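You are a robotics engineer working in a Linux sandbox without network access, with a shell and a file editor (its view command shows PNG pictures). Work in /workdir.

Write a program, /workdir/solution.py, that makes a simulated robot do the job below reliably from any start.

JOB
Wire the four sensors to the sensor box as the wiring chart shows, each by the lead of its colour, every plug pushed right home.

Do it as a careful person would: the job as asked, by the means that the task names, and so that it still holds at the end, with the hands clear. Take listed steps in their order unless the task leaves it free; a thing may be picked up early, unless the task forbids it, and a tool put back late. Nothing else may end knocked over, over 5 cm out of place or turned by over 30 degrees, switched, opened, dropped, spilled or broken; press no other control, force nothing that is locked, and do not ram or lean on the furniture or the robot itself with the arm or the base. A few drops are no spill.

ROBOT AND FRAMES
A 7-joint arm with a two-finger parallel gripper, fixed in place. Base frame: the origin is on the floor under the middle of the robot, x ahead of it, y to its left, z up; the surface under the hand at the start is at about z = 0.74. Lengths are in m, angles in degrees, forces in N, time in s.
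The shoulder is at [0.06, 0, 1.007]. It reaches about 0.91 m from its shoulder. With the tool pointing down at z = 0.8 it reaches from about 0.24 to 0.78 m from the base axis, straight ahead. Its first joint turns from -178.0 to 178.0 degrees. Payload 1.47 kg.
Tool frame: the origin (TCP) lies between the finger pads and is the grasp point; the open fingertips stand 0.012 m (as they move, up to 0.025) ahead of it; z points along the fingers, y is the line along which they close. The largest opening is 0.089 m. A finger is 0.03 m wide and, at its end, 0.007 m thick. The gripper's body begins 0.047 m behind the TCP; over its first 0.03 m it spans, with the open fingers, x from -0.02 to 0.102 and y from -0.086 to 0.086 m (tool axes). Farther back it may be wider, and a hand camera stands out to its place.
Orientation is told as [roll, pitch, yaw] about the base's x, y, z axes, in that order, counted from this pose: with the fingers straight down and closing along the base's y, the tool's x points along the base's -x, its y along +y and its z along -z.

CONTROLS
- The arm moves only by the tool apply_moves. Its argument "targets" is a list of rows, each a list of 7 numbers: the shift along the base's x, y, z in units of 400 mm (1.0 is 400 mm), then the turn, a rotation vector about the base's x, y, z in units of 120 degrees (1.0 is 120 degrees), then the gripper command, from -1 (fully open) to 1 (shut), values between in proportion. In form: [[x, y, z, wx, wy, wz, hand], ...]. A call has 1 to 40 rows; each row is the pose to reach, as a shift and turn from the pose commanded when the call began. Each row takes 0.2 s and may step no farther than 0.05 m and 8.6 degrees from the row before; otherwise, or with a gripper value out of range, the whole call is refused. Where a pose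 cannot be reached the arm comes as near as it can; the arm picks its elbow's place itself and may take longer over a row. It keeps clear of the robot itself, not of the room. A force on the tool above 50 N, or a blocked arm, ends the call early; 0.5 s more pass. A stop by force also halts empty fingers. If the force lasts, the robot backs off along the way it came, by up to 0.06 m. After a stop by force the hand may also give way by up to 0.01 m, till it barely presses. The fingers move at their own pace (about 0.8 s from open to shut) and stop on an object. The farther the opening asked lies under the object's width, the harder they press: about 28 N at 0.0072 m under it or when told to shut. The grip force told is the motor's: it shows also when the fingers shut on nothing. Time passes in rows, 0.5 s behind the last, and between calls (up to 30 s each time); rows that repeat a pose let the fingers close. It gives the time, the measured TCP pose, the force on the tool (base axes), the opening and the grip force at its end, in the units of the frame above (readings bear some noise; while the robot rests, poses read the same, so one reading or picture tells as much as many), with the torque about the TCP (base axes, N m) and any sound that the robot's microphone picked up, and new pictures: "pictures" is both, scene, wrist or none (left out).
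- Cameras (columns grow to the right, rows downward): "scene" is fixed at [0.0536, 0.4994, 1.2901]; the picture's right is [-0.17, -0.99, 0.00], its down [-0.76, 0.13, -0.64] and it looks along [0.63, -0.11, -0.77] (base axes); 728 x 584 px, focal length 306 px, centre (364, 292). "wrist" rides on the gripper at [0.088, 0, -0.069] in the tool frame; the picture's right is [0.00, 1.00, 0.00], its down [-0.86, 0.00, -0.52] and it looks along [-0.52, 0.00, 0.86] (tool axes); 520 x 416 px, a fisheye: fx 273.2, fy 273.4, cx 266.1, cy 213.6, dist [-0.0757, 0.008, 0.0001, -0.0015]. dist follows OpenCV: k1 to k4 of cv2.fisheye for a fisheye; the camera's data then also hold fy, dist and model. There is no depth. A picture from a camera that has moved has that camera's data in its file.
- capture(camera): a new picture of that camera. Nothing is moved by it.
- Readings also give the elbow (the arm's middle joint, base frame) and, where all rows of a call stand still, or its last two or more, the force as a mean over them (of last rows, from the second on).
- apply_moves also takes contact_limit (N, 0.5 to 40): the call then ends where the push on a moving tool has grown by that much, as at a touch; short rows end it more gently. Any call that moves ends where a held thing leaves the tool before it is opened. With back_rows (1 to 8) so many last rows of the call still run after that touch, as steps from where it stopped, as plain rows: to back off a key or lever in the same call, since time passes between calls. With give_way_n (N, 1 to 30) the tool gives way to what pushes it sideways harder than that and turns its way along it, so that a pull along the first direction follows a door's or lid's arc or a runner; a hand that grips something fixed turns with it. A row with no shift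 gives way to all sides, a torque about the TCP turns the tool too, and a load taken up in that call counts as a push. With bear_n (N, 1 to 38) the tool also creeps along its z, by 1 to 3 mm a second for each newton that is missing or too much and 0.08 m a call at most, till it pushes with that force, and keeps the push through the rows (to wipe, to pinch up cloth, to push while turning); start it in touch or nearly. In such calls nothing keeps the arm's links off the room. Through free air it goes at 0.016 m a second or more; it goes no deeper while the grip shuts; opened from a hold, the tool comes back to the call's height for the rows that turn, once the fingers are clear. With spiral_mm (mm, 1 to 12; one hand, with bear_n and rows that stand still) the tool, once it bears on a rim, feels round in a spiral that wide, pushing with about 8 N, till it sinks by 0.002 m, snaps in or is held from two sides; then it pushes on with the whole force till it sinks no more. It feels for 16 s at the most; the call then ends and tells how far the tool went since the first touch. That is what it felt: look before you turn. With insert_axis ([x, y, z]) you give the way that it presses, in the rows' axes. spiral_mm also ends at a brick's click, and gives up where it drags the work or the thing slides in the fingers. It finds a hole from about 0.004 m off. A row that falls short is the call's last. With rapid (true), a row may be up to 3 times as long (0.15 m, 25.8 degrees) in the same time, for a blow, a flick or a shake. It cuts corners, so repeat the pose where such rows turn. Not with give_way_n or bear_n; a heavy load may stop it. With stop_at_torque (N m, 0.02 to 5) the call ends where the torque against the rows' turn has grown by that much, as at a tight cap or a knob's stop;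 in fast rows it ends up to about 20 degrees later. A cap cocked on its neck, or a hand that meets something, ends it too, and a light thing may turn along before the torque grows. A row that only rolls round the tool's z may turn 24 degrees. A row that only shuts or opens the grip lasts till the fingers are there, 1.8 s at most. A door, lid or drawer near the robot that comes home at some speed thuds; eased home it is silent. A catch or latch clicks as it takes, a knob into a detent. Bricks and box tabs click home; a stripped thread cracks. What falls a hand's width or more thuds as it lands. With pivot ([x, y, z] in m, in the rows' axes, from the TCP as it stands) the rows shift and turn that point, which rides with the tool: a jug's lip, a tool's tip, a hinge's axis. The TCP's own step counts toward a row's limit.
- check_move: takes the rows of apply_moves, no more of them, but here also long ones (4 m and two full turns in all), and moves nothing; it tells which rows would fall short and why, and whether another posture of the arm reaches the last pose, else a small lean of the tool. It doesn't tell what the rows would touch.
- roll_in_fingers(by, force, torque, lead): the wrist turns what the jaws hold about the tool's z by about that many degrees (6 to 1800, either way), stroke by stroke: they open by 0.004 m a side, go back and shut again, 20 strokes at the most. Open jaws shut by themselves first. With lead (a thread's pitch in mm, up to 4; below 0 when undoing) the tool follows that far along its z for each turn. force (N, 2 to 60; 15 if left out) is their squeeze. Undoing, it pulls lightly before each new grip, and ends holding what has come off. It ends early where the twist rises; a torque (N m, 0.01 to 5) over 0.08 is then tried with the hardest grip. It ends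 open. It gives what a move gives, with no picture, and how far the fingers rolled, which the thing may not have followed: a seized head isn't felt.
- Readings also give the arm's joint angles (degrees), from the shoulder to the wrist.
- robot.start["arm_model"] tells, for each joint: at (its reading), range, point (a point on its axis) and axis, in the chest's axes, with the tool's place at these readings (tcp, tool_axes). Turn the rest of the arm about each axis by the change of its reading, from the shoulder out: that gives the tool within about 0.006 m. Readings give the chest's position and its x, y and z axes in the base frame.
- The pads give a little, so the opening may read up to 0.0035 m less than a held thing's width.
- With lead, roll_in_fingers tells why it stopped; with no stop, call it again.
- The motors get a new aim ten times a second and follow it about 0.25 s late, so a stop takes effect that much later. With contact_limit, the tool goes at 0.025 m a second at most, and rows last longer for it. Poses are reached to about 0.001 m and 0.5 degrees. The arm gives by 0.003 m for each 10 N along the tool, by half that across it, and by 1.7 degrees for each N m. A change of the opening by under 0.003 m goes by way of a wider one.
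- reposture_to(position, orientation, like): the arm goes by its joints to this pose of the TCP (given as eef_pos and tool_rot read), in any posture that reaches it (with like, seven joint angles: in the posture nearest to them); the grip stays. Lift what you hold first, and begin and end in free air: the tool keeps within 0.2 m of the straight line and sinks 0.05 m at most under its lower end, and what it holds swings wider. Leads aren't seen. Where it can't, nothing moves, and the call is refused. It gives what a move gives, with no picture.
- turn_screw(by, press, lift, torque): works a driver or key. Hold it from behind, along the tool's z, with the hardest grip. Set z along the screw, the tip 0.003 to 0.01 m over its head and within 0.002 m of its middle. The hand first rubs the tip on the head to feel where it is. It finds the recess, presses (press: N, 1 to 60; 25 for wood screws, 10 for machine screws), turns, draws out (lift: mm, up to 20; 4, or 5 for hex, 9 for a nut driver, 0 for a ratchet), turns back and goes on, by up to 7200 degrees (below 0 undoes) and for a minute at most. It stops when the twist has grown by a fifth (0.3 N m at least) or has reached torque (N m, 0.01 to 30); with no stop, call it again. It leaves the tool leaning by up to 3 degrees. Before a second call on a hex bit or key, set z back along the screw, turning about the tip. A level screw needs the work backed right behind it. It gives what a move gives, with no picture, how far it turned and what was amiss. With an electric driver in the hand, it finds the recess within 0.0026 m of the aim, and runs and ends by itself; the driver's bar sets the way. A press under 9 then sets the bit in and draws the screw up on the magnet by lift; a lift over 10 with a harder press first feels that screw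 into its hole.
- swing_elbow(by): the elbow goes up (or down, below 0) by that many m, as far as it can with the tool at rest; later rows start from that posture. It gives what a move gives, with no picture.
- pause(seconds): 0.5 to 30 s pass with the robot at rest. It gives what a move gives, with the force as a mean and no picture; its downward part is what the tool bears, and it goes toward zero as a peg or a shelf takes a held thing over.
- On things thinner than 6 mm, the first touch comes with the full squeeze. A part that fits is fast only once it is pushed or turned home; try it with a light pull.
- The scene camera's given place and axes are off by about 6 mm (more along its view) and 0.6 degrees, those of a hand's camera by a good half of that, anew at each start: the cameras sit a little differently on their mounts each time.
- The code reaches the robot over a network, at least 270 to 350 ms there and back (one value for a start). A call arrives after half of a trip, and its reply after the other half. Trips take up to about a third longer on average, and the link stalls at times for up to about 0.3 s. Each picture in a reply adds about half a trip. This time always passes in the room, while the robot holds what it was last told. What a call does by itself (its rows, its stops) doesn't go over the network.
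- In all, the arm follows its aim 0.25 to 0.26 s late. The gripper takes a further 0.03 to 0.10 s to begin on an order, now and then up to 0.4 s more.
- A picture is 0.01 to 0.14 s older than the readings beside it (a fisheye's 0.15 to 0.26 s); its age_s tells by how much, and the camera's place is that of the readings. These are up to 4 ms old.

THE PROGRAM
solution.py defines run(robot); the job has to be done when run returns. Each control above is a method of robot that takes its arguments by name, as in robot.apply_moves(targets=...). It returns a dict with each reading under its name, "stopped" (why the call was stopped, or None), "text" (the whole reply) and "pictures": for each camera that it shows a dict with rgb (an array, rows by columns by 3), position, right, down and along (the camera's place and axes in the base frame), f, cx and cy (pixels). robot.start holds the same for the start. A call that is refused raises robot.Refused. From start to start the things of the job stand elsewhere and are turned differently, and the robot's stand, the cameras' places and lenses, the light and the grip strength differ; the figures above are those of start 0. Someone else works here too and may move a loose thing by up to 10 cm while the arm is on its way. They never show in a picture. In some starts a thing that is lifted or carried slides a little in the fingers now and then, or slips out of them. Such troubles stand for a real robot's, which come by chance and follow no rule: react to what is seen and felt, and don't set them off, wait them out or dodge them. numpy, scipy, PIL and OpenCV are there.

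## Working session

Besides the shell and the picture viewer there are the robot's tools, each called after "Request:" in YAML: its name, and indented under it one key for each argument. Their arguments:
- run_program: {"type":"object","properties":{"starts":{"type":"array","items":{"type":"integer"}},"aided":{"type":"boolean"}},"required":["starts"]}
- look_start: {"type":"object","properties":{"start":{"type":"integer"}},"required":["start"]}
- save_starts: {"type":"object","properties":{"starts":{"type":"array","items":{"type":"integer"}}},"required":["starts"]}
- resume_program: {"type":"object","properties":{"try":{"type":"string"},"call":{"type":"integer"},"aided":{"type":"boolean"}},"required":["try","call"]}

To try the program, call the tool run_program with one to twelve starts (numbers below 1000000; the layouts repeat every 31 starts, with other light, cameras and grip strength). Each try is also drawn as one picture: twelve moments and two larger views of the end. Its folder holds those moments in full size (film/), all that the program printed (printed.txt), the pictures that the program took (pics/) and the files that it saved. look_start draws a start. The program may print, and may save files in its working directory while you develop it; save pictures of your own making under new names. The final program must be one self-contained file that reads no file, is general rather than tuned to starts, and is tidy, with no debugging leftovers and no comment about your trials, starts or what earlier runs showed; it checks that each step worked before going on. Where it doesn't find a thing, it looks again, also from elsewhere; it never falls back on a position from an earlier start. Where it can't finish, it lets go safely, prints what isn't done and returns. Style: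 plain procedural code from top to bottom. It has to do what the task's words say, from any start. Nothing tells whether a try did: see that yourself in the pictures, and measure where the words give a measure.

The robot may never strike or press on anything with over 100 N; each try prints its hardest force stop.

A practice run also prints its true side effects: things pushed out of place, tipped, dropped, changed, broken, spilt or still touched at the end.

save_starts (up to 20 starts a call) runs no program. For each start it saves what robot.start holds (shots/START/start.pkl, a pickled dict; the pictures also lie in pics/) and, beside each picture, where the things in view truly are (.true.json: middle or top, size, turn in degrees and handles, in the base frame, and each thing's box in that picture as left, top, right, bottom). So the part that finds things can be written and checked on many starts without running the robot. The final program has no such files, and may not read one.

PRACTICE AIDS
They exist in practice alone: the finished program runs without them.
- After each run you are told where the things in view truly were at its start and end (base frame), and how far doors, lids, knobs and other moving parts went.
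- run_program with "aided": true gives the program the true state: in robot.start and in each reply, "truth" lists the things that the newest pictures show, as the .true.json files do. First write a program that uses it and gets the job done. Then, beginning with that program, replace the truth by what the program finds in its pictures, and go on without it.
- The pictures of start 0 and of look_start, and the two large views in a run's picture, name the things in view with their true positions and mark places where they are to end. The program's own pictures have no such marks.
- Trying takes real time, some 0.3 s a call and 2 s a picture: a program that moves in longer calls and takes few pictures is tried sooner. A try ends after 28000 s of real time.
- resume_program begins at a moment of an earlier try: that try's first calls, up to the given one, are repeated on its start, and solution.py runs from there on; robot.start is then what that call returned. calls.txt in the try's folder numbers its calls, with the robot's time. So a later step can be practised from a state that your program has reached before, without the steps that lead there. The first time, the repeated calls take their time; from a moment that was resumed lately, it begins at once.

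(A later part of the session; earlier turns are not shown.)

```bash
cd /workdir && sed -n 900,1300p solution.py
```

```text
def levelled(job, plug):
    """The plug, set exactly on the bench if it lies about flat."""
    if not lies_flat(job, plug):
        return plug
    middle, axis = np.array([*plug.middle[:2], job.row.origin[2] + LYING_HEIGHT]), level(heading_of(plug.axis))
    return SimpleNamespace(**{**vars(plug), "middle": middle, "axis": axis, "tip": middle + BODY_MIDDLE * axis})


def loose_points(scene, plug):
    """Points on the other loose plugs, and points on the cables apart from this plug."""
    skins = [plug_skin(other.tip, other.axis) for other in scene.plugs if other is not plug]
    own = scene.cables[plug.colour]
    back = np.clip((plug.tip - own) @ plug.axis, 0, PLUG_END + 0.015)
    cables = [own[np.linalg.norm(own - plug.tip + back[:, None] * plug.axis, axis=1) > 0.016]]
    cables += [points for colour, points in scene.cables.items() if colour != plug.colour]
    return np.reshape(skins, (-1, 3)), np.concatenate(cables)


def failed_near(job, point):
    """How many grips have failed at about this point."""
    return sum(np.linalg.norm(point - spot) < 0.015 for spot in job.missed)


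def wrist_reaches(place, axes):
    return abs(wrap(heading_of(axes[:, 0]) - heading_of(place))) < 169


def near_to(points, middle, radius):
    return points[np.linalg.norm(points - middle, axis=1) < radius]


def plan_grip(job, scene, plug):
    """The cheapest way to grip a plug, or None where the hand has no room."""
    fixed = near_to(fixed_points(job), plug.middle, 0.2)
    plugs, cables = (near_to(points, plug.middle, 0.1) for points in loose_points(scene, plug))
    grips = []
    for lean, turn, roll in itertools.product((20, 30), (0, -12, 12), (0, -12, 12)):
        opening = WORK_OPENING + 0.003 * bool(turn)
        place, axes = grip_pose(levelled(job, plug), lean, turn, roll)
        cost = (0.6 * crowding(plugs, place, axes, opening) + 0.15 * crowding(cables, place, axes, opening)
                + abs(turn) / 8 + abs(roll) / 5 + (lean - 20) / 10 + 5 * failed_near(job, plug.middle))
        if cost < 6.5 and wrist_reaches(place, axes):
            grips.append(SimpleNamespace(kind="plug", colour=plug.colour, plug=plug, place=place, axes=axes, lean=lean,
                                         turn=turn, roll=roll, opening=opening, cost=cost))
    return next((grip for grip in sorted(grips, key=lambda grip: grip.cost)
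                 if clearances(fixed, grip.place, grip.axes, grip.opening).min(initial=1) > 0.003), None)


def seated_socket(job, colour):
    """A socket that holds a plug of this lead, or None."""
    return next((socket for socket, plugged in job.plugged.items() if plugged == colour), None)


def tether(job, colour):
    """Where the cable leaves the lead's plug that is in, or None."""
    socket = seated_socket(job, colour)
    return None if socket is None else seated_tip(job, socket) - PLUG_END * job.row.axes[:, 1]


def trace_cable(points, plug):
    """The cable's course from a plug on, and the length of cable up to each point of it."""
    path, way = [plug.tip - PLUG_END * plug.axis], unit(-plug.axis[:2])
    for _ in range(50):
        offsets = points - path[-1]
        far = np.linalg.norm(offsets[:, :2], axis=1) + 1e-9
        straight = offsets[:, :2] @ way / far
        for reach, cone in ((0.012, 0.6), (0.024, 0.85), (0.04, 0.93)):
            ahead = (far > 0.005) & (far < reach) & (straight > cone) & (np.abs(offsets[:, 2]) < 0.008 + far)
            if ahead.sum() > 1:
                break
        else:
            break
        path.append(np.average(points[ahead], axis=0, weights=np.exp(8 * straight[ahead])))
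        way = unit(0.4 * way + 0.6 * unit((path[-1] - path[-2])[:2]))
    return np.array(path), np.cumsum(np.linalg.norm(np.diff(path, axis=0, prepend=path[:1]), axis=1))


def socket_for(job, scene, plug):
    """The socket for this plug, such that the bend in the lead does not have to turn over."""
    left, right = sorted(job.wiring[plug.colour])
    if left in job.plugged or right in job.plugged:
        return right if left in job.plugged else left
    path, length = trace_cable(scene.cables[plug.colour], plug)
    bend = wrap(np.diff([heading_of(step) for step in np.diff(path[(length > 0.1) & (length < 0.3)], axis=0)])).sum()
    if abs(bend) < 90:
        others = [other.middle for other in scene.plugs if other.colour == plug.colour and other is not plug]
        bend = np.cross(others[0] - plug.middle, plug.axis)[2] if others else 0
    return right if bend < 0 else left


def slide_free(scene, plug):
    """The shortest slide along its axis that leaves no other cable across a plug or its stiff tail, or None."""
    others = np.concatenate([points for colour, points in scene.cables.items() if colour != plug.colour])
    axis = level(heading_of(plug.axis))
    backs = ((plug.tip - others) @ axis)[np.abs((others - plug.tip) @ np.cross(axis, UP)) < 0.008]
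    for slide in sorted(np.arange(-8, 13) * 0.005, key=abs):
        if np.sum((backs + slide > -0.005) & (backs + slide < STIFF_END)) < 2:
            return slide * axis
    return None


def cable_grips(job, scene, colour):
    """The ways to take a lead by its cable; those near a loose plug cost less."""
    points, anchor = scene.cables[colour], tether(job, colour)
    plugs = [plug for plug in scene.plugs if plug.colour == colour]
    from_plug, owners = np.full(len(points), 0.25), np.full(len(points), None)
    for plug in plugs:
        path, length = trace_cable(points, plug)
        gaps = cdist(points, path)
        along = np.where(gaps.min(1) < 0.008, length[gaps.argmin(1)], np.inf)
        owners[along < from_plug] = plug
        from_plug = np.minimum(from_plug, along)
    from_plug[block_distance(to_row(job.row, points), *INSIDE_EDGES) > 0.008] = np.inf
    if anchor is not None:
        from_plug[(from_plug > 0.13) | (np.linalg.norm(points - anchor, axis=1) < 0.06)] = np.inf
    fixed, grips = fixed_points(job), []
    loose = np.concatenate([np.zeros((0, 3))] + [plug_skin(plug.tip, plug.axis) for plug in scene.plugs]
                           + [cable for other, cable in scene.cables.items() if other != colour])
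    for index in np.argsort(from_plug)[:np.isfinite(from_plug).sum():2]:
        section = near_to(points, points[index], 0.016)
        middle = section.mean(0)
        _, spread, ways = np.linalg.svd(section - middle)
        if (len(section) < 7 or np.ptp(section @ ways[0]) < 0.02 or spread[1] > 0.35 * spread[0]
                or abs(ways[0, 2]) > 0.45):
            continue
        beside = points[np.linalg.norm(np.cross(points - middle, ways[0]), axis=1) > 0.007]
        near = near_to(np.concatenate([loose, beside]), middle, 0.08)
        place = middle + (FINGER_END + max(0.0005 - to_row(job.row, middle)[2], -0.007)) * UP
        for way in (ways[0], -ways[0]):
            axes = hand_axes(heading_of(way), 0)
            room = clearances(near_to(fixed, middle, 0.2), place, axes, CABLE_OPENING).min(initial=1)
            if room > 0.004 and wrist_reaches(place, axes):
                cost = (0.5 * crowding(near, place, axes, CABLE_OPENING) + 40 * abs(from_plug[index] - 0.03)
                        + abs(wrap(heading_of(way) - job.row.heading)) / 180 + 10 * failed_near(job, middle))
                grips.append(SimpleNamespace(kind="cable", colour=colour, plug=owners[index], middle=middle, slide=None,
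                                             place=place, axes=axes, from_plug=from_plug[index], cost=cost))
    return grips


def room_for_plug(job, scene, colour, middles, way):
    """How clear of the other leads a plug would lie at these places, all in row coordinates."""
    seated = [seated_tip(job, socket) - back * job.row.axes[:, 1] for socket in job.plugged for back in (0.025, 0.05)]
    others = to_row(job.row, np.concatenate(
        [points for other, points in scene.cables.items() if other != colour]
        + [plug_skin(plug.tip, plug.axis)[::5] for plug in scene.plugs if plug.colour != colour]
        + [np.reshape([*seated, *job.missed, job.row.origin], (-1, 3))]))
    gaps = [cdist((middles + along * way)[:, :2], others[:, :2]) - 0.4 * others[:, 2] for along in (-0.02, 0, 0.02)]
    return np.minimum(np.min(gaps, axis=(0, 2)), 0.04)


def overhang(job, scene, colour):
    """Where a lead with a plug out of sight runs off the bench, in row coordinates; None if it doesn't."""
    known = sum(plug.colour == colour for plug in scene.plugs) + (seated_socket(job, colour) is not None)
    points = to_row(job.row, scene.cables[colour])
    beyond = block_distance(points, *INSIDE_EDGES)
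    if known == 2 or beyond.max(initial=0) == 0:
        return None
    return np.maximum(points[beyond.argmax(), :2], (-0.335, -0.27))


def plan_landing(job, scene, colour, socket):
    """Where the hanging plug is to land when the other goes into this socket, and where the lead's bend will lie."""
    side = 1 if socket == min(job.wiring[colour]) else -1
    slides, edge, landings = np.linspace(-0.05, 0.05, 11), overhang(job, scene, colour), []
    bends = np.column_stack([SOCKET_PLACES[socket] + slides, np.full(11, -0.235), np.zeros(11)])
    for angle in range(30, 61, 5):
        way = level(90 - side * angle)
        tips = bends + HALF_LEAD * way
        score = (room_for_plug(job, scene, colour, tips - BODY_MIDDLE * way, way) - 0.08 * np.abs(slides)
                 - abs(angle - 45) / 5000 - np.maximum(np.abs(tips[:, 0]) - 0.27, 0))
        best = score.argmax()
        landings.append(SimpleNamespace(tip=tips[best], bend=bends[best], score=score[best], edge=edge))
    return max(landings, key=lambda landing: landing.score)


def overstretch(job, colour, holds, from_plug):
    """By how much a lead, held so far from its loose plug, would be too short to reach these places in the row."""
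    anchor = tether(job, colour)
    if anchor is None:
        return 0
    return np.maximum(np.linalg.norm(from_row(job.row, holds) - anchor, axis=1) + 0.08 + from_plug - CABLE_LENGTH, 0)


def free_place(job, scene, colour, held, middle, axis, from_plug):
    """The shortest move and turn of a lead, held at this point, that leaves its plug lying clear.

    A plug that dangles may swing to either side, and over an edge it would pull a loose lead off the bench.
    """
    held, middle, axis = to_row(job.row, held), to_row(job.row, middle), axis @ job.row.axes
    spots = plane_points([-0.25, -0.085, 0], [0.01, 0, 0], [0, -0.01, 0], 53, 12).reshape(-1, 3)
    ends = [to_row(job.row, plug.middle) for plug in scene.plugs if plug.colour == colour]
    moves = []
    for turn in (0, 25, -25, 50, -50):
        spin = Rotation.from_euler("z", turn, degrees=True)
        way, holds = level(heading_of(axis) + turn), spots + spin.apply(held - middle) * [1, 1, 0]
        travel = (holds - held) * [1, 1, 0]
        score = room_for_plug(job, scene, colour, spots, way)
        score -= 0.05 * np.linalg.norm(travel, axis=1) + abs(turn) / 15000
        score -= np.maximum(block_distance(holds, (-0.29, -0.21, -1), (0.30, -0.07, 1)), 0)
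        swings = (from_plug + BODY_END) * np.array([level(heading_of(way) + swing) for swing in (-75, 0, 75)])
        beyond = block_distance(holds + swings[:, None], *INSIDE_EDGES).max(0, initial=0)
        if tether(job, colour) is None:
            score -= 0.3 * np.maximum(block_distance(spots - HALF_LEAD * way, (-0.31, -0.23, -1), (0.33, 0, 1)), 0)
            score -= 2 * beyond + 0.01 * max(-way[1], 0) + 0.05 * np.maximum(-travel @ axis, 0)
            for end in ends:
                outward = block_distance(end + travel, *INSIDE_EDGES) + 0.3 * np.linalg.norm(travel, axis=1)
                score -= 0.1 * np.maximum(outward, 0)
        else:
            score -= 0.1 * beyond + overstretch(job, colour, holds, from_plug) + abs(wrap(heading_of(way) - 90)) / 30000
        moves.append((score.max(), job.row.axes @ travel[score.argmax()], turn))
    return max(moves, key=lambda move: move[0])[1:]


def best_slide(job, scene, grip):
    """How well a short slide of a held cable over the bench can leave its plug lying clear, and that slide.

    The lead's other plug may go along with the lengthwise part of the slide. Where it stays behind, the held plug
    swings away from it. The fingers push other cables aside.
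    """
    held, middle = to_row(job.row, [grip.middle, grip.plug.middle]) * [1, 1, 0]
    way, own = level(heading_of(grip.plug.axis @ job.row.axes)), to_row(job.row, scene.cables[grip.colour])
    outward = np.cross(way, UP) * np.sign((held - own.mean(0)) @ np.cross(way, UP))
    slides = plane_points([-0.125, -0.125, 0], [0.01, 0, 0], [0, 0.01, 0], 26, 26).reshape(-1, 3)
    lengths, lengthwise = np.linalg.norm(slides, axis=1), (slides @ way)[:, None]
    swing = SWING_PER_METRE * np.maximum(-lengthwise, 0) * np.linalg.norm(middle - held) * outward
    room = room_for_plug(job, scene, grip.colour, middle + slides + swing / 2, way)
    cost = (0.07 * lengths + np.maximum(block_distance(held + slides, (-0.335, -0.225, -1), (0.335, 0, 1)), 0)
            + 0.3 * np.maximum(own[:, 0].max() + slides[:, 0] - CLEAR_TO_THE_RIGHT, 0))
    for spots in (middle + slides, middle + slides + swing):
        cost += np.maximum(block_distance(spots, (-0.27, -0.205, -1), (0.3, -0.08, 1)), 0)
    for twin in scene.plugs:
        if twin.colour == grip.colour and twin is not grip.plug:
            line = to_row(job.row, twin.tip - np.linspace(0.01, STIFF_END, 10)[:, None] * twin.axis) * [1, 1, 0]
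            room = np.minimum(room, cdist(middle + slides - lengthwise * way, line).min(1) - 0.005)
            cost += np.maximum(block_distance(line[3] + lengthwise * way, *INSIDE_EDGES) + 0.2 * lengths, 0)
    others = np.concatenate([lead_points(scene, colour) for colour in LEADS if colour != grip.colour])
    others = to_row(job.row, others) * [1, 1, 0] - held
    ahead, beside = unit(slides) @ others.T, np.cross(unit(slides), UP) @ others.T
    pushed = np.where((ahead > 0) & (np.abs(beside) < 0.012), lengths[:, None] + 0.012 - ahead, 0).max(1, initial=0)
    score, fixed = np.minimum(room, 0.036) - cost - 0.25 * pushed, near_to(fixed_points(job), grip.middle, 0.3)
    for best in np.argsort(-score)[:np.sum(score > 0)]:
        slide = job.row.axes @ slides[best]
        if clearances(fixed, grip.place + slide, grip.axes, CABLE_OPENING).min(initial=1) > 0.004:
            return score[best], slide
    return 0, None


def plan_cable_grip(job, scene, colour):
    """The best grip on a lead's cable, with the slide that frees a plug if there is one; None if there is no grip."""
    grips = sorted(cable_grips(job, scene, colour), key=lambda grip: grip.cost)
    if tether(job, colour) is None and overhang(job, scene, colour) is None and job.moves[colour] < 2:
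        spread = {(id(grip.plug), grip.from_plug // 0.02): grip for grip in grips[::-1] if grip.from_plug < 0.1}
        slides = [(*best_slide(job, scene, grip), grip) for grip in spread.values()]
        slides = [(score - 0.002 * grip.cost, slide, grip) for score, slide, grip in slides]
        score, slide, grip = max(slides, key=lambda entry: entry[0], default=(0, None, None))
        if score > 0.018:
            return SimpleNamespace(**{**vars(grip), "slide": slide})
    return grips[0] if grips else None


def drag_place(job, scene, grip):
    """Where to draw a held cable so that the plug that trails behind it comes to lie clear."""
    trailing = scene.cables[grip.colour].mean(0) if grip.plug is None else grip.plug.middle
    held, trailing = to_row(job.row, [grip.middle, trailing]) * [1, 1, 0]
    spots = plane_points([-0.335, -0.11, 0], [0.01, 0, 0], [0, -0.01, 0], 67, 8).reshape(-1, 3)
    ways, reach = unit(trailing - spots), grip.from_plug + PLUG_END - BODY_MIDDLE
    score = room_for_plug(job, scene, grip.colour, spots + reach * ways, ways)
    score -= 0.05 * np.linalg.norm(spots - held, axis=1) + 0.1 * np.maximum((spots - held) @ unit(trailing - held), 0)
    score -= np.maximum(reach + 0.04 - np.linalg.norm(trailing - spots, axis=1), 0)
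    score -= overstretch(job, grip.colour, spots, grip.from_plug)
    return from_row(job.row, spots[score.argmax()])


def lead_points(scene, colour):
    """Points along a lead's cable and its loose plugs."""
    backs = np.arange(0.002, PLUG_END, 0.003)[:, None]
    return np.concatenate([scene.cables[colour]]
                          + [plug.tip - backs * plug.axis for plug in scene.plugs if plug.colour == colour])


def overlap(job, lead, other):
    """Whether another lead holds this one down, and how likely the two are hooked into each other.

    Of two that lie as much over as under each other, the outer one counts as on top.
    """
    below, above = np.nonzero(cdist(lead[:, :2], other[:, :2]) < 0.008)
    if len(above) == 0:
        return False, 0.0
    over = np.clip(other[above, 2] - lead[below, 2], -0.005, 0.005).sum() / (len(above) + 10)
    outer = np.sign((lead.mean(0) - other.mean(0)) @ job.row.axes[:, 1])
    return over > -0.0008 * outer, float(np.clip(1.5 - abs(over) / 0.002, 0.3, 1))


def wired_course(job, colour):
    """Where a lead's cable will lie once both its plugs are in, in the plane of the bench."""
    left, right = np.sort(SOCKET_PLACES[list(job.wiring[colour])])
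    half, share = (right - left) / 2, np.linspace(-1, 1, 81)
    depth = 0.92 * np.sqrt(max(CABLE_LENGTH ** 2 / 4 - half ** 2, 0)) * np.sqrt(1 - np.abs(share))
    return from_row(job.row, np.column_stack([left + half + half * share, -0.044 - depth, 0 * share]))[:, :2]


def grip_loss(grips, cover):
    """How much worse the best of a lead's grips gets once cables lie over these points of the bench."""
    after = [grip.cost for grip in grips if cdist(cover, grip.plug.middle[None, :2]).min() > 0.025]
    return min(after, default=10) - min((grip.cost for grip in grips), default=0)


def order_costs(job, points, grips):
    """For each loose lead, how much the others will be in each other's way if it is wired first.

    A lead that is drawn out from under a wired one could drag a lead that is hooked into it off the bench.
    """
    wired = [colour for colour in LEADS if colour not in grips]
    courses = {colour: wired_course(job, colour) for colour in LEADS}
    crosses = {(a, b): cdist(courses[a], points[b][:, :2]).min() < 0.01 for a in LEADS for b in points}
    overlaps = {(a, b): overlap(job, points[a], points[b]) for a, b in itertools.permutations(points, 2)}
    costs = dict.fromkeys(points, np.inf)
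    for order in filter(None, itertools.permutations(points)):
        cost = 0
        for k, colour in enumerate(order):
            loops = [courses[earlier] for earlier in order[:k] if crosses[earlier, colour]]
            cost += (len(loops) + sum(crosses[other, colour] for other in wired)) ** 2
            cost += grip_loss(grips[colour], np.concatenate(loops)) if loops else 0
            for pinned, hooked in (overlaps[colour, later] for later in order[k + 1:]):
                cost += 40 * pinned + 50 * hooked * bool(loops)
        costs[order[0]] = min(costs[order[0]], cost)
    return costs


def choose_grip(job, scene):
    """The next step: a grip on a plug or on a cable, or laying a half-done lead afresh; None if there is none."""
    count = {colour: list(job.plugged.values()).count(colour) for colour in LEADS}
    grips = {colour: list(filter(None, (plan_grip(job, scene, plug) for plug in scene.plugs if plug.colour == colour)))
             for colour in LEADS if count[colour] < 2}
    loose = {colour: lead_points(scene, colour) for colour in grips if count[colour] == 0}
    ranks = order_costs(job, {colour: points for colour, points in loose.items() if len(points)}, grips)
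    ranks = {colour: cost - min(ranks.values()) for colour, cost in ranks.items()}
    ranks.update({colour: -20 for colour in grips if count[colour] == 1})
    ranked = []
    for colour, rank in ranks.items():
        rank += 1.5 * job.setbacks[colour] - 15 * (count[colour] == 0 and overhang(job, scene, colour) is not None)
        if count[colour]:
            ranked.append((rank + 14, SimpleNamespace(kind="afresh", colour=colour)))
        for grip in grips[colour]:
            grip.socket, grip.landing, grip.slide = socket_for(job, scene, grip.plug), None, None
            cost = 0.5 * grip.cost
            if count[colour] == 0:
                grip.landing, grip.slide = plan_landing(job, scene, colour, grip.socket), slide_free(scene, grip.plug)
                cost += 4 - 100 * grip.landing.score + 3 * (grip.slide is None)
            ranked.append((rank + cost, grip))
        cable = None if grips[colour] else plan_cable_grip(job, scene, colour)
        if cable is not None:
            ranked.append((rank + 7 + 0.5 * cable.cost + 2 * job.moves[colour], cable))
    return min(ranked, key=lambda entry: entry[0], default=(0, None))[1]


# --------------------------------------------------- gripping and plugging

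def see_nose(view, tip, axis):
    """The tip of the plug in the fingers, or None."""
    side = unit(np.cross(axis, view.place - tip))
    slides = np.arange(-0.010, 0.0251, 0.0005)

    def brightness(spots):
        points = np.array([tip + (slides[:, None] + a / 1000) * axis + b / 1000 * side for a, b in spots])
        return sample(np.minimum(view.bright, 0.6), project(view, points)).mean(0)

    contrast = (brightness([(2, -2), (2, 2), (-2, -6.5), (-2, 6.5), (-5, -6.5), (-5, 6.5)])
                - brightness([(-1.5, -2), (-1.5, 2), (-5, -2.5), (-5, 2.5)]))
    if contrast.max() < 0.17:
        return None
    tip = tip + slides[contrast.argmax()] * axis
    for _ in range(2):
        points, outward, of_nose = plug_outline(view, tip, axis)
        pixels, normals, found = find_edges(view, "green", tip, axis, 0.002)
        here = project(view, points)
        pixels_per_mm = ((project(view, points + 0.001 * outward) - here) * normals).sum(1)
        misses = ((pixels - here) * normals).sum(1) / pixels_per_mm
        groups = [misses[found & of_nose & (outward @ way > 0.9)] / 1000 for way in (axis, side, -side)]
        if min(len(group) for group in groups) == 0:
            return None
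        ahead, right, left = (np.median(group) for group in groups)
        tip = tip + ahead * axis + (right - left) / 2 * side
    return tip


def measure_tip(job, held):
    """Update the held plug's tip from the last picture; whether its nose was seen."""
    view = colour_view(job, latest_view(job))
    view.free = np.ones_like(view.seen)
    tip = see_nose(view, view.tool_place + view.tool_axes @ (held.tip * [1, 0, 1]),
                   view.tool_axes @ lean_axes(held.lean)[0])
    if tip is not None:
        held.tip = (tip - view.tool_place) @ view.tool_axes
    return tip is not None


def shed_cable(job, step):
    """Slacken a loop that hangs on a finger, step along it, and open as wide as there is room for, so that it drops."""
    fixed, (place, axes) = fixed_points(job), tool_pose(job)
```

```bash
cd /workdir && sed -n 1300,1700p solution.py
```

```text
    fixed, (place, axes) = fixed_points(job), tool_pose(job)
    for by in (min(job.row.origin[2] + 0.055 - place[2], 0) * UP, step * level(heading_of(axes[:, 0]))):
        place = tool_pose(job)[0]
        for share in (1, 0.75, 0.5, 0.25):
            if clearances(fixed, place + share * by, axes, job.opening).min() > 0.003:
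                shift(job, share * by, step=0.005, contact_limit=3)
                break
    for opening in (0.08, 0.06, 0.04):
        if clearances(fixed, *tool_pose(job), opening).min() > 0.005:
            set_opening(job, opening, rows=5)
            break


def let_go(job, opening=WORK_OPENING):
    """Open the fingers and rise clear of the devices, without taking a cable along."""
    set_opening(job, opening, rows=4)
    shift(job, -0.012 * tool_pose(job)[1][:, 2], step=0.006, hold=0, contact_limit=8)
    for step in (0, -0.035, 0.07, -0.035):
        if shift(job, (0.19 - to_row(job.row, tool_pose(job)[0])[2]) * UP, step=0.005, contact_limit=3):
            return
        shed_cable(job, step)
    shift(job, (0.19 - to_row(job.row, tool_pose(job)[0])[2]) * UP)


def pick_up(job, scene, grip):
    """Grip a plug; gives how it sits in the fingers, or None with the hand empty."""
    plug = levelled(job, grip.plug)
    place, axes = grip_pose(plug, grip.lean, grip.turn, grip.roll)
    go_by_joints(job, place + 0.15 * UP, axes)
    job.opening = grip.opening
    move(job, [(place + 0.06 * UP, axes)], hold=3, pictures="wrist")
    view = mark_free(job, colour_view(job, latest_view(job)))
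    plug = levelled(job, fit_plug([*scene.views, view], plug.colour, plug.tip, plug.axis))
    plug = levelled(job, fit_plug([view], plug.colour, plug.tip, plug.axis, firmness=100))
    if plug.score < 0.5 or np.linalg.norm(plug.middle - grip.plug.middle) > 0.005:
        shift(job, 0.09 * UP)
        return None
    if not close_on_plug(job, *grip_pose(plug, grip.lean, grip.turn, grip.roll), pictures="wrist"):
        let_go(job, grip.opening)
        return None
    place, axes = tool_pose(job)
    centred = (plug.middle - place) @ axes * [1, 0, 1]
    held = SimpleNamespace(colour=plug.colour, lean=grip.lean, tip=centred + BODY_MIDDLE * lean_axes(grip.lean)[0])
    measure_tip(job, held)
    return held


def come_down(job, place, axes, limit):
    """Come down along the fingers to a pose; False where something is in the way."""
    settle(job, place - 0.04 * axes[:, 2], axes, within=0.0015)
    if move(job, [(place - 0.015 * axes[:, 2], axes)], step=0.005, contact_limit=limit):
        move(job, [(place, axes)], step=0.005, contact_limit=limit)
    return tool_pose(job)[0][2] - place[2] < 0.004


def close_on_plug(job, place, axes, limit=4, **options):
    """Come down to a pose and shut the fingers; whether they then hold a plug."""
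    if not come_down(job, place, axes, limit):
        return False
    set_opening(job, 0.0, rows=5, **options)
    return holds_plug(job)


def holds_plug(job):
    return job.opening == 0 and 0.012 < job.reading["gripper_width"] < 0.0172


def holding_pose(held, tip, heading):
    """The tool's pose that puts the held plug's tip here, level and pointing this way."""
    axes = hand_axes(heading, held.lean)
    return tip - axes @ held.tip, axes


def hand_attitude(job):
    """The heading and the lean of the hand."""
    axes = tool_pose(job)[1]
    return heading_of(axes[:, 0]), np.degrees(np.arcsin(axes[2, 0]))


def carry(job, goal, heading, lean, height):
    """Lift what is held over the other leads and bring the hand to a place; False where something holds it back."""
    place, axes = tool_pose(job)
    start_heading, start_lean = hand_attitude(job)
    turn = turn_between(start_heading, heading, place)
    poses = [(place + min(job.row.origin[2] + height - place[2], 0.05) * UP, axes)]
    for share, turned in ((0.1, 0), (0.25, 0.1), (0.5, 0.4), (0.75, 0.7), (1, 1)):
        between = place + job.row.axes @ ((goal - place) @ job.row.axes * [share, min(2 * share, 1), 0])
        between[2] = job.row.origin[2] + height
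        poses.append((between, hand_axes(start_heading + turned * turn, start_lean + turned * (lean - start_lean))))
    return move(job, [*poses, (goal, hand_axes(heading, lean))], step=0.025, contact_limit=PULL_LIMIT)


def carry_hanging(job, held, landing, goal):
    """Lift the whole lead clear, land its other plug, and lay the cable on the way to the goal."""
    place, axes = tool_pose(job)
    heading, lean = hand_attitude(job)
    turn = turn_between(heading, job.row.heading, place)
    lift = (to_row(job.row, place)[0], -0.11) if landing.edge is None else landing.edge
    over = landing.tip + [0, HANG_BEHIND + 0.01 * min(job.setbacks[held.colour], 4), 0]
    stations = [((*lift, 0.28), 0, lean), ((*lift, 0.38), 0.5, 30), ((*lift, 0.54), 1, 45),
                ((*over[:2], 0.54), 1, 45), ((*over[:2], 0.43), 1, 40),
                (((over[0] + landing.bend[0]) / 2, -0.12, 0.31), 1, 30), ((landing.bend[0], -0.15, 0.20), 1, held.lean)]
    poses = [(from_row(job.row, spot), hand_axes(heading + share * turn, tilt)) for spot, share, tilt in stations]
    return move(job, [(place + 0.06 * UP, axes), *poses, goal], step=0.025, contact_limit=PULL_LIMIT)


def fingers_height(job):
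    """How far the lowest corner of the fingers is above the bench."""
    place, axes = tool_pose(job)
    return to_row(job.row, place + axes @ [-FINGER_HALF_WIDTH, 0, FINGER_END])[2]


def put_down(job):
    """Lower what the fingers hold till it rests, and let go; a taut cable that slackens feels like a touch too."""
    for _ in range(3):
        shift(job, (0.004 - fingers_height(job)) * UP, step=0.005, contact_limit=3)
        if fingers_height(job) < 0.05:
            break
    let_go(job)


def move_aside(job, scene, colour, middle, axis, from_plug):
    """Put the held lead down so that its plug lies clear; the fingers hold it so far from that plug."""
    place, (heading, lean) = tool_pose(job)[0], hand_attitude(job)
    travel, turn = free_place(job, scene, colour, place, middle, axis, from_plug)
    height = min(0.08 + 1.2 * from_plug, 0.2 if tether(job, colour) is None else 0.14)
    spot = (place + travel) * [1, 1, 0] + job.row.origin[2] * UP
    hover = spot + from_plug * level(heading_of(axis) + turn) + height * UP
    if carry(job, hover, heading + turn, lean, height):
        move(job, [(spot + 0.06 * UP, hand_axes(heading + turn, lean))], step=0.025, contact_limit=PULL_LIMIT)
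    put_down(job)


def lay_out(job, scene, grip):
    """Take a lead by its cable and lay it so that its plug can be gripped.

    Where that will do it is only drawn along low over the bench, since lifted plugs could swing over the edge.
    """
    go_by_joints(job, grip.place + 0.15 * UP, grip.axes)
    job.opening = CABLE_OPENING
    settle(job, grip.place + 0.05 * UP, grip.axes, within=0.001)
    if not move(job, [(grip.place, grip.axes)], step=0.005, contact_limit=3):
        shift(job, 0.0005 * UP)
    set_opening(job, 0.0, rows=5)
    if not 0.0008 < job.reading["gripper_width"] < 0.007:
        job.missed.append(grip.middle)
        let_go(job)
    elif grip.slide is not None:
        shift(job, 0.002 * UP, hold=0)
        shift(job, grip.slide, step=0.005, contact_limit=PULL_LIMIT)
        let_go(job)
    elif grip.from_plug < 0.1:
        move_aside(job, scene, grip.colour, grip.plug.middle, grip.plug.axis, grip.from_plug)
    else:
        carry(job, drag_place(job, scene, grip) + 0.075 * UP, *hand_attitude(job), 0.075)
        put_down(job)


def tip_offset(job, held, socket):
    """Where the held plug's tip is from a socket's mouth, in row coordinates."""
    place, axes = tool_pose(job)
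    return (place + axes @ held.tip - job.sockets[socket]) @ job.row.axes


def measure_in_hand(job, held, socket):
    """Measure the held plug's tip anew, trying against other backgrounds where it doesn't stand out."""
    for aside in ((0, 0, 0), (0.02, -0.015, 0.01), (-0.02, -0.03, 0.01)):
        pose = holding_pose(held, job.sockets[socket] + job.row.axes @ (STAND_OFF + aside), job.row.heading)
        move(job, [pose], step=0.01, hold=3, pictures="wrist")
        if measure_tip(job, held):
            return


def find_hole(job, held, socket):
    """Try the nose on the socket, from the middle outward; gives the line on which it went in, or None."""
    ahead = job.row.axes[:, 1]
    for across, up in PECKS:
        tip = job.sockets[socket] + job.row.axes @ [across, -3.5, up] / 1000
        settle(job, *holding_pose(held, tip, job.row.heading))
        shift(job, 0.010 * ahead, step=0.001, contact_limit=7)
        if tip_offset(job, held, socket)[1] > 0.0018:
            return np.array([across, 0, up]) / 1000
        shift(job, -0.004 * ahead)
    return None


def unload(job):
    """Give way to the force on the tool."""
    for _ in range(2):
        shift(job, 0.0003 * force_on_tool(job), hold=2)


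def push_home(job, held, socket, line):
    """Push the plug along this line, yielding to the sides, harder than it takes to slide in; whether it is home."""
    ahead, hard = job.row.axes[:, 1], 0
    job.snapped = False
    for _ in range(12):
        aside = 0.0003 * force_on_tool(job) @ job.row.axes - 0.4 * (tip_offset(job, held, socket) - line)
        shift(job, job.row.axes @ [aside[0], 0.0025, aside[2]], step=0.001, hold=2)
        depth = tip_offset(job, held, socket)[1]
        hard += -force_on_tool(job) @ ahead > HOME_FORCE
        if hard > (0 if job.snapped or depth > DEEP_ENOUGH else 2) or depth > SLID_PAST:
            break
    unload(job)
    return job.snapped or depth > DEEP_ENOUGH


def resists_pull(job):
    """Whether the held plug stays where it is under a light pull."""
    stuck = not shift(job, -0.005 * job.row.axes[:, 1], step=0.0005, contact_limit=4)
    unload(job)
    return stuck and holds_plug(job)


def plug_in(job, held, socket, landing):
    """Take the held plug to its socket and push it home; False with the plug still loose.

    A lead that catches on the bench's edge is plugged in all the same, since it would fall if it were put down.
    """
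    ahead, mouth = job.row.axes[:, 1], job.sockets[socket]
    goal = holding_pose(held, mouth + job.row.axes @ STAND_OFF, job.row.heading)
    arrived = landing is not None and carry_hanging(job, held, landing, goal)
    if not arrived and (landing is None or landing.edge is not None):
        arrived = carry(job, goal[0], job.row.heading, held.lean, 0.12)
    if not (arrived and holds_plug(job)):
        return False
    measure_in_hand(job, held, socket)
    move(job, [holding_pose(held, mouth - 0.008 * ahead, job.row.heading)], step=0.01, contact_limit=6)
    line = find_hole(job, held, socket)
    if line is not None and push_home(job, held, socket, line) and (job.snapped or resists_pull(job)):
        return True
    shift(job, -0.03 * ahead, step=0.003)
    return False


def hover_over(job, place, axes, opening):
    """Bring the open hand over a pose at a socket."""
    job.opening = opening
    if np.linalg.norm(tool_pose(job)[0] - place) > 0.2:
        go_by_joints(job, place + 0.13 * UP, axes)
    move(job, [(place + 0.07 * UP, axes)])


def press_again(job, socket):
    """Push a plug home by the back of its body, astride its cable, or note that the socket is empty after all."""
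    ahead = job.row.axes[:, 1]
    held = SimpleNamespace(lean=20, tip=[FINGER_HALF_WIDTH, 0, FINGER_END] + BODY_END * lean_axes(20)[0])
    place, axes = holding_pose(held, job.sockets[socket] - 0.001 * ahead - 0.002 * UP, job.row.heading)
    job.presses[socket] += 1
    hover_over(job, place, axes, CABLE_OPENING)
    if come_down(job, place, axes, limit=5):
        job.opening = PUSH_OPENING
        settle(job, place, axes)
        if shift(job, (SEATED_DEPTH + 0.008) * ahead, step=0.002, contact_limit=4):
            del job.plugged[socket]
        elif push_home(job, held, socket, -0.002 * UP):
            job.unsure.discard(socket)
        shift(job, -0.003 * ahead)
    let_go(job, CABLE_OPENING)


def pull_out(job, socket):
    """Unplug a plug and keep hold of it; None with the hand empty."""
    ahead, tip = job.row.axes[:, 1], seated_tip(job, socket)
    place, axes = grip_pose(SimpleNamespace(middle=tip - BODY_MIDDLE * ahead, axis=ahead), 20)
    held = SimpleNamespace(colour=job.plugged[socket], lean=20, tip=(tip - place) @ axes)
    hover_over(job, place, axes, WORK_OPENING)
    if close_on_plug(job, place, axes, limit=8):
        unsure = job.unsure
        shift(job, -0.035 * ahead, step=0.002, contact_limit=30)
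        job.unsure = unsure | {socket}
        if tip_offset(job, held, socket)[1] < -0.005 and holds_plug(job):
            del job.plugged[socket]
            return held
    let_go(job)
    return None


# ----------------------------------------------------------------- the job

def named(sockets):
    return ", ".join(SOCKET_NAMES[socket] for socket in sorted(sockets))


def fit_held_plug(job, scene, held, socket, landing):
    """Plug in the held plug; where that fails, put it down again."""
    if plug_in(job, held, socket, landing):
        job.plugged[socket] = held.colour
        job.unsure = job.unsure - {socket} if job.snapped else job.unsure | {socket}
        job.missed.clear()
        let_go(job)
        return
    job.setbacks[held.colour] += 1
    if job.reading["gripper_width"] < 0.002:
        let_go(job)
        return
    place, axes = tool_pose(job)
    axis = axes @ lean_axes(held.lean)[0]
    move_aside(job, scene, held.colour, place + axes @ held.tip - BODY_MIDDLE * axis, axis, 0.0)


def lay_afresh(job, scene, colour):
    """Unplug a half-done lead and land its loose plug anew; the other way round if it swung off the bench."""
    job.moves[colour] = 0
    job.setbacks[colour] += 2
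    job.missed += [plug.middle for plug in scene.plugs if plug.colour == colour]
    socket = seated_socket(job, colour)
    target = socket if overhang(job, scene, colour) is None else sum(job.wiring[colour]) - socket
    landing = plan_landing(job, scene, colour, target)
    held = pull_out(job, socket)
    if held is not None:
        fit_held_plug(job, scene, held, target, landing)


def work_on(job, scene, grip):
    """Take one step: lay a lead out, plug in a loose plug, or lay a half-done lead afresh."""
    if grip.kind == "cable":
        job.moves[grip.colour] += 1
        lay_out(job, scene, grip)
    elif grip.kind == "plug":
        held = pick_up(job, scene, grip)
        if held is None:
            job.missed.append(grip.plug.middle)
            return
        if np.any(grip.slide):
            shift(job, grip.slide + 0.002 * UP, step=0.005, contact_limit=3)
        fit_held_plug(job, scene, held, grip.socket, grip.landing)
    else:
        lay_afresh(job, scene, grip.colour)


def wire_up(job):
    """Look, take the best step, and look again, till every plug is in and seen to be home."""
    fruitless = 0
    for _ in range(ROUNDS):
        scene = look_over_bench(job, ELSEWHERE[fruitless])
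        all_in = len(job.plugged) == len(SOCKET_PLACES)
        doubtful = [socket for socket in sorted(job.plugged) if socket in scene.doubtful or socket in job.unsure]
        to_press = [socket for socket in doubtful if job.presses[socket] < 1 + all_in]
        if to_press:
            for socket in to_press:
                press_again(job, socket)
            continue
        if all_in and doubtful:
            raise GiveUp(f"the plugs in {named(doubtful)} were pressed, but don't look or feel right home")
        if all_in:
            return
        grip = choose_grip(job, scene)
        if grip is not None:
            fruitless = 0
            job.presses.clear()
            work_on(job, scene, grip)
        elif fruitless + 1 < len(ELSEWHERE):
            fruitless += 1
            job.missed.clear()
        else:
            raise GiveUp("no loose lead was found where it can be gripped")
    raise GiveUp("too many steps failed")


def withdraw(job):
    """Put down what the fingers may hold, and rise clear."""
    try:
        if job.opening == 0:
            put_down(job)
        shift(job, max(BENCH_Z + 0.22 - tool_pose(job)[0][2], 0) * UP)
    except job.robot.Refused as refusal:
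        print(f"The hand could not be withdrawn: {refusal}")


def run(robot):
    job = SimpleNamespace(robot=robot, reading=robot.start, opening=FULL_OPENING, snapped=False, mount=np.zeros(6),
                          plugged={}, unsure=set(), missed=[], presses=Counter(), setbacks=Counter(), moves=Counter())
    try:
        find_row(job)
        views = survey_sockets(job)
        job.wiring = find_wiring(job, views[0])
        wire_up(job)
    except (GiveUp, robot.Refused) as reason:
        withdraw(job)
        empty = set(range(len(SOCKET_NAMES))) - set(job.plugged)
        print(f"Not finished: {reason}. Without a plug: {named(empty) or 'no socket'}.")
        return
    print("All four sensors are wired to the box.")
```

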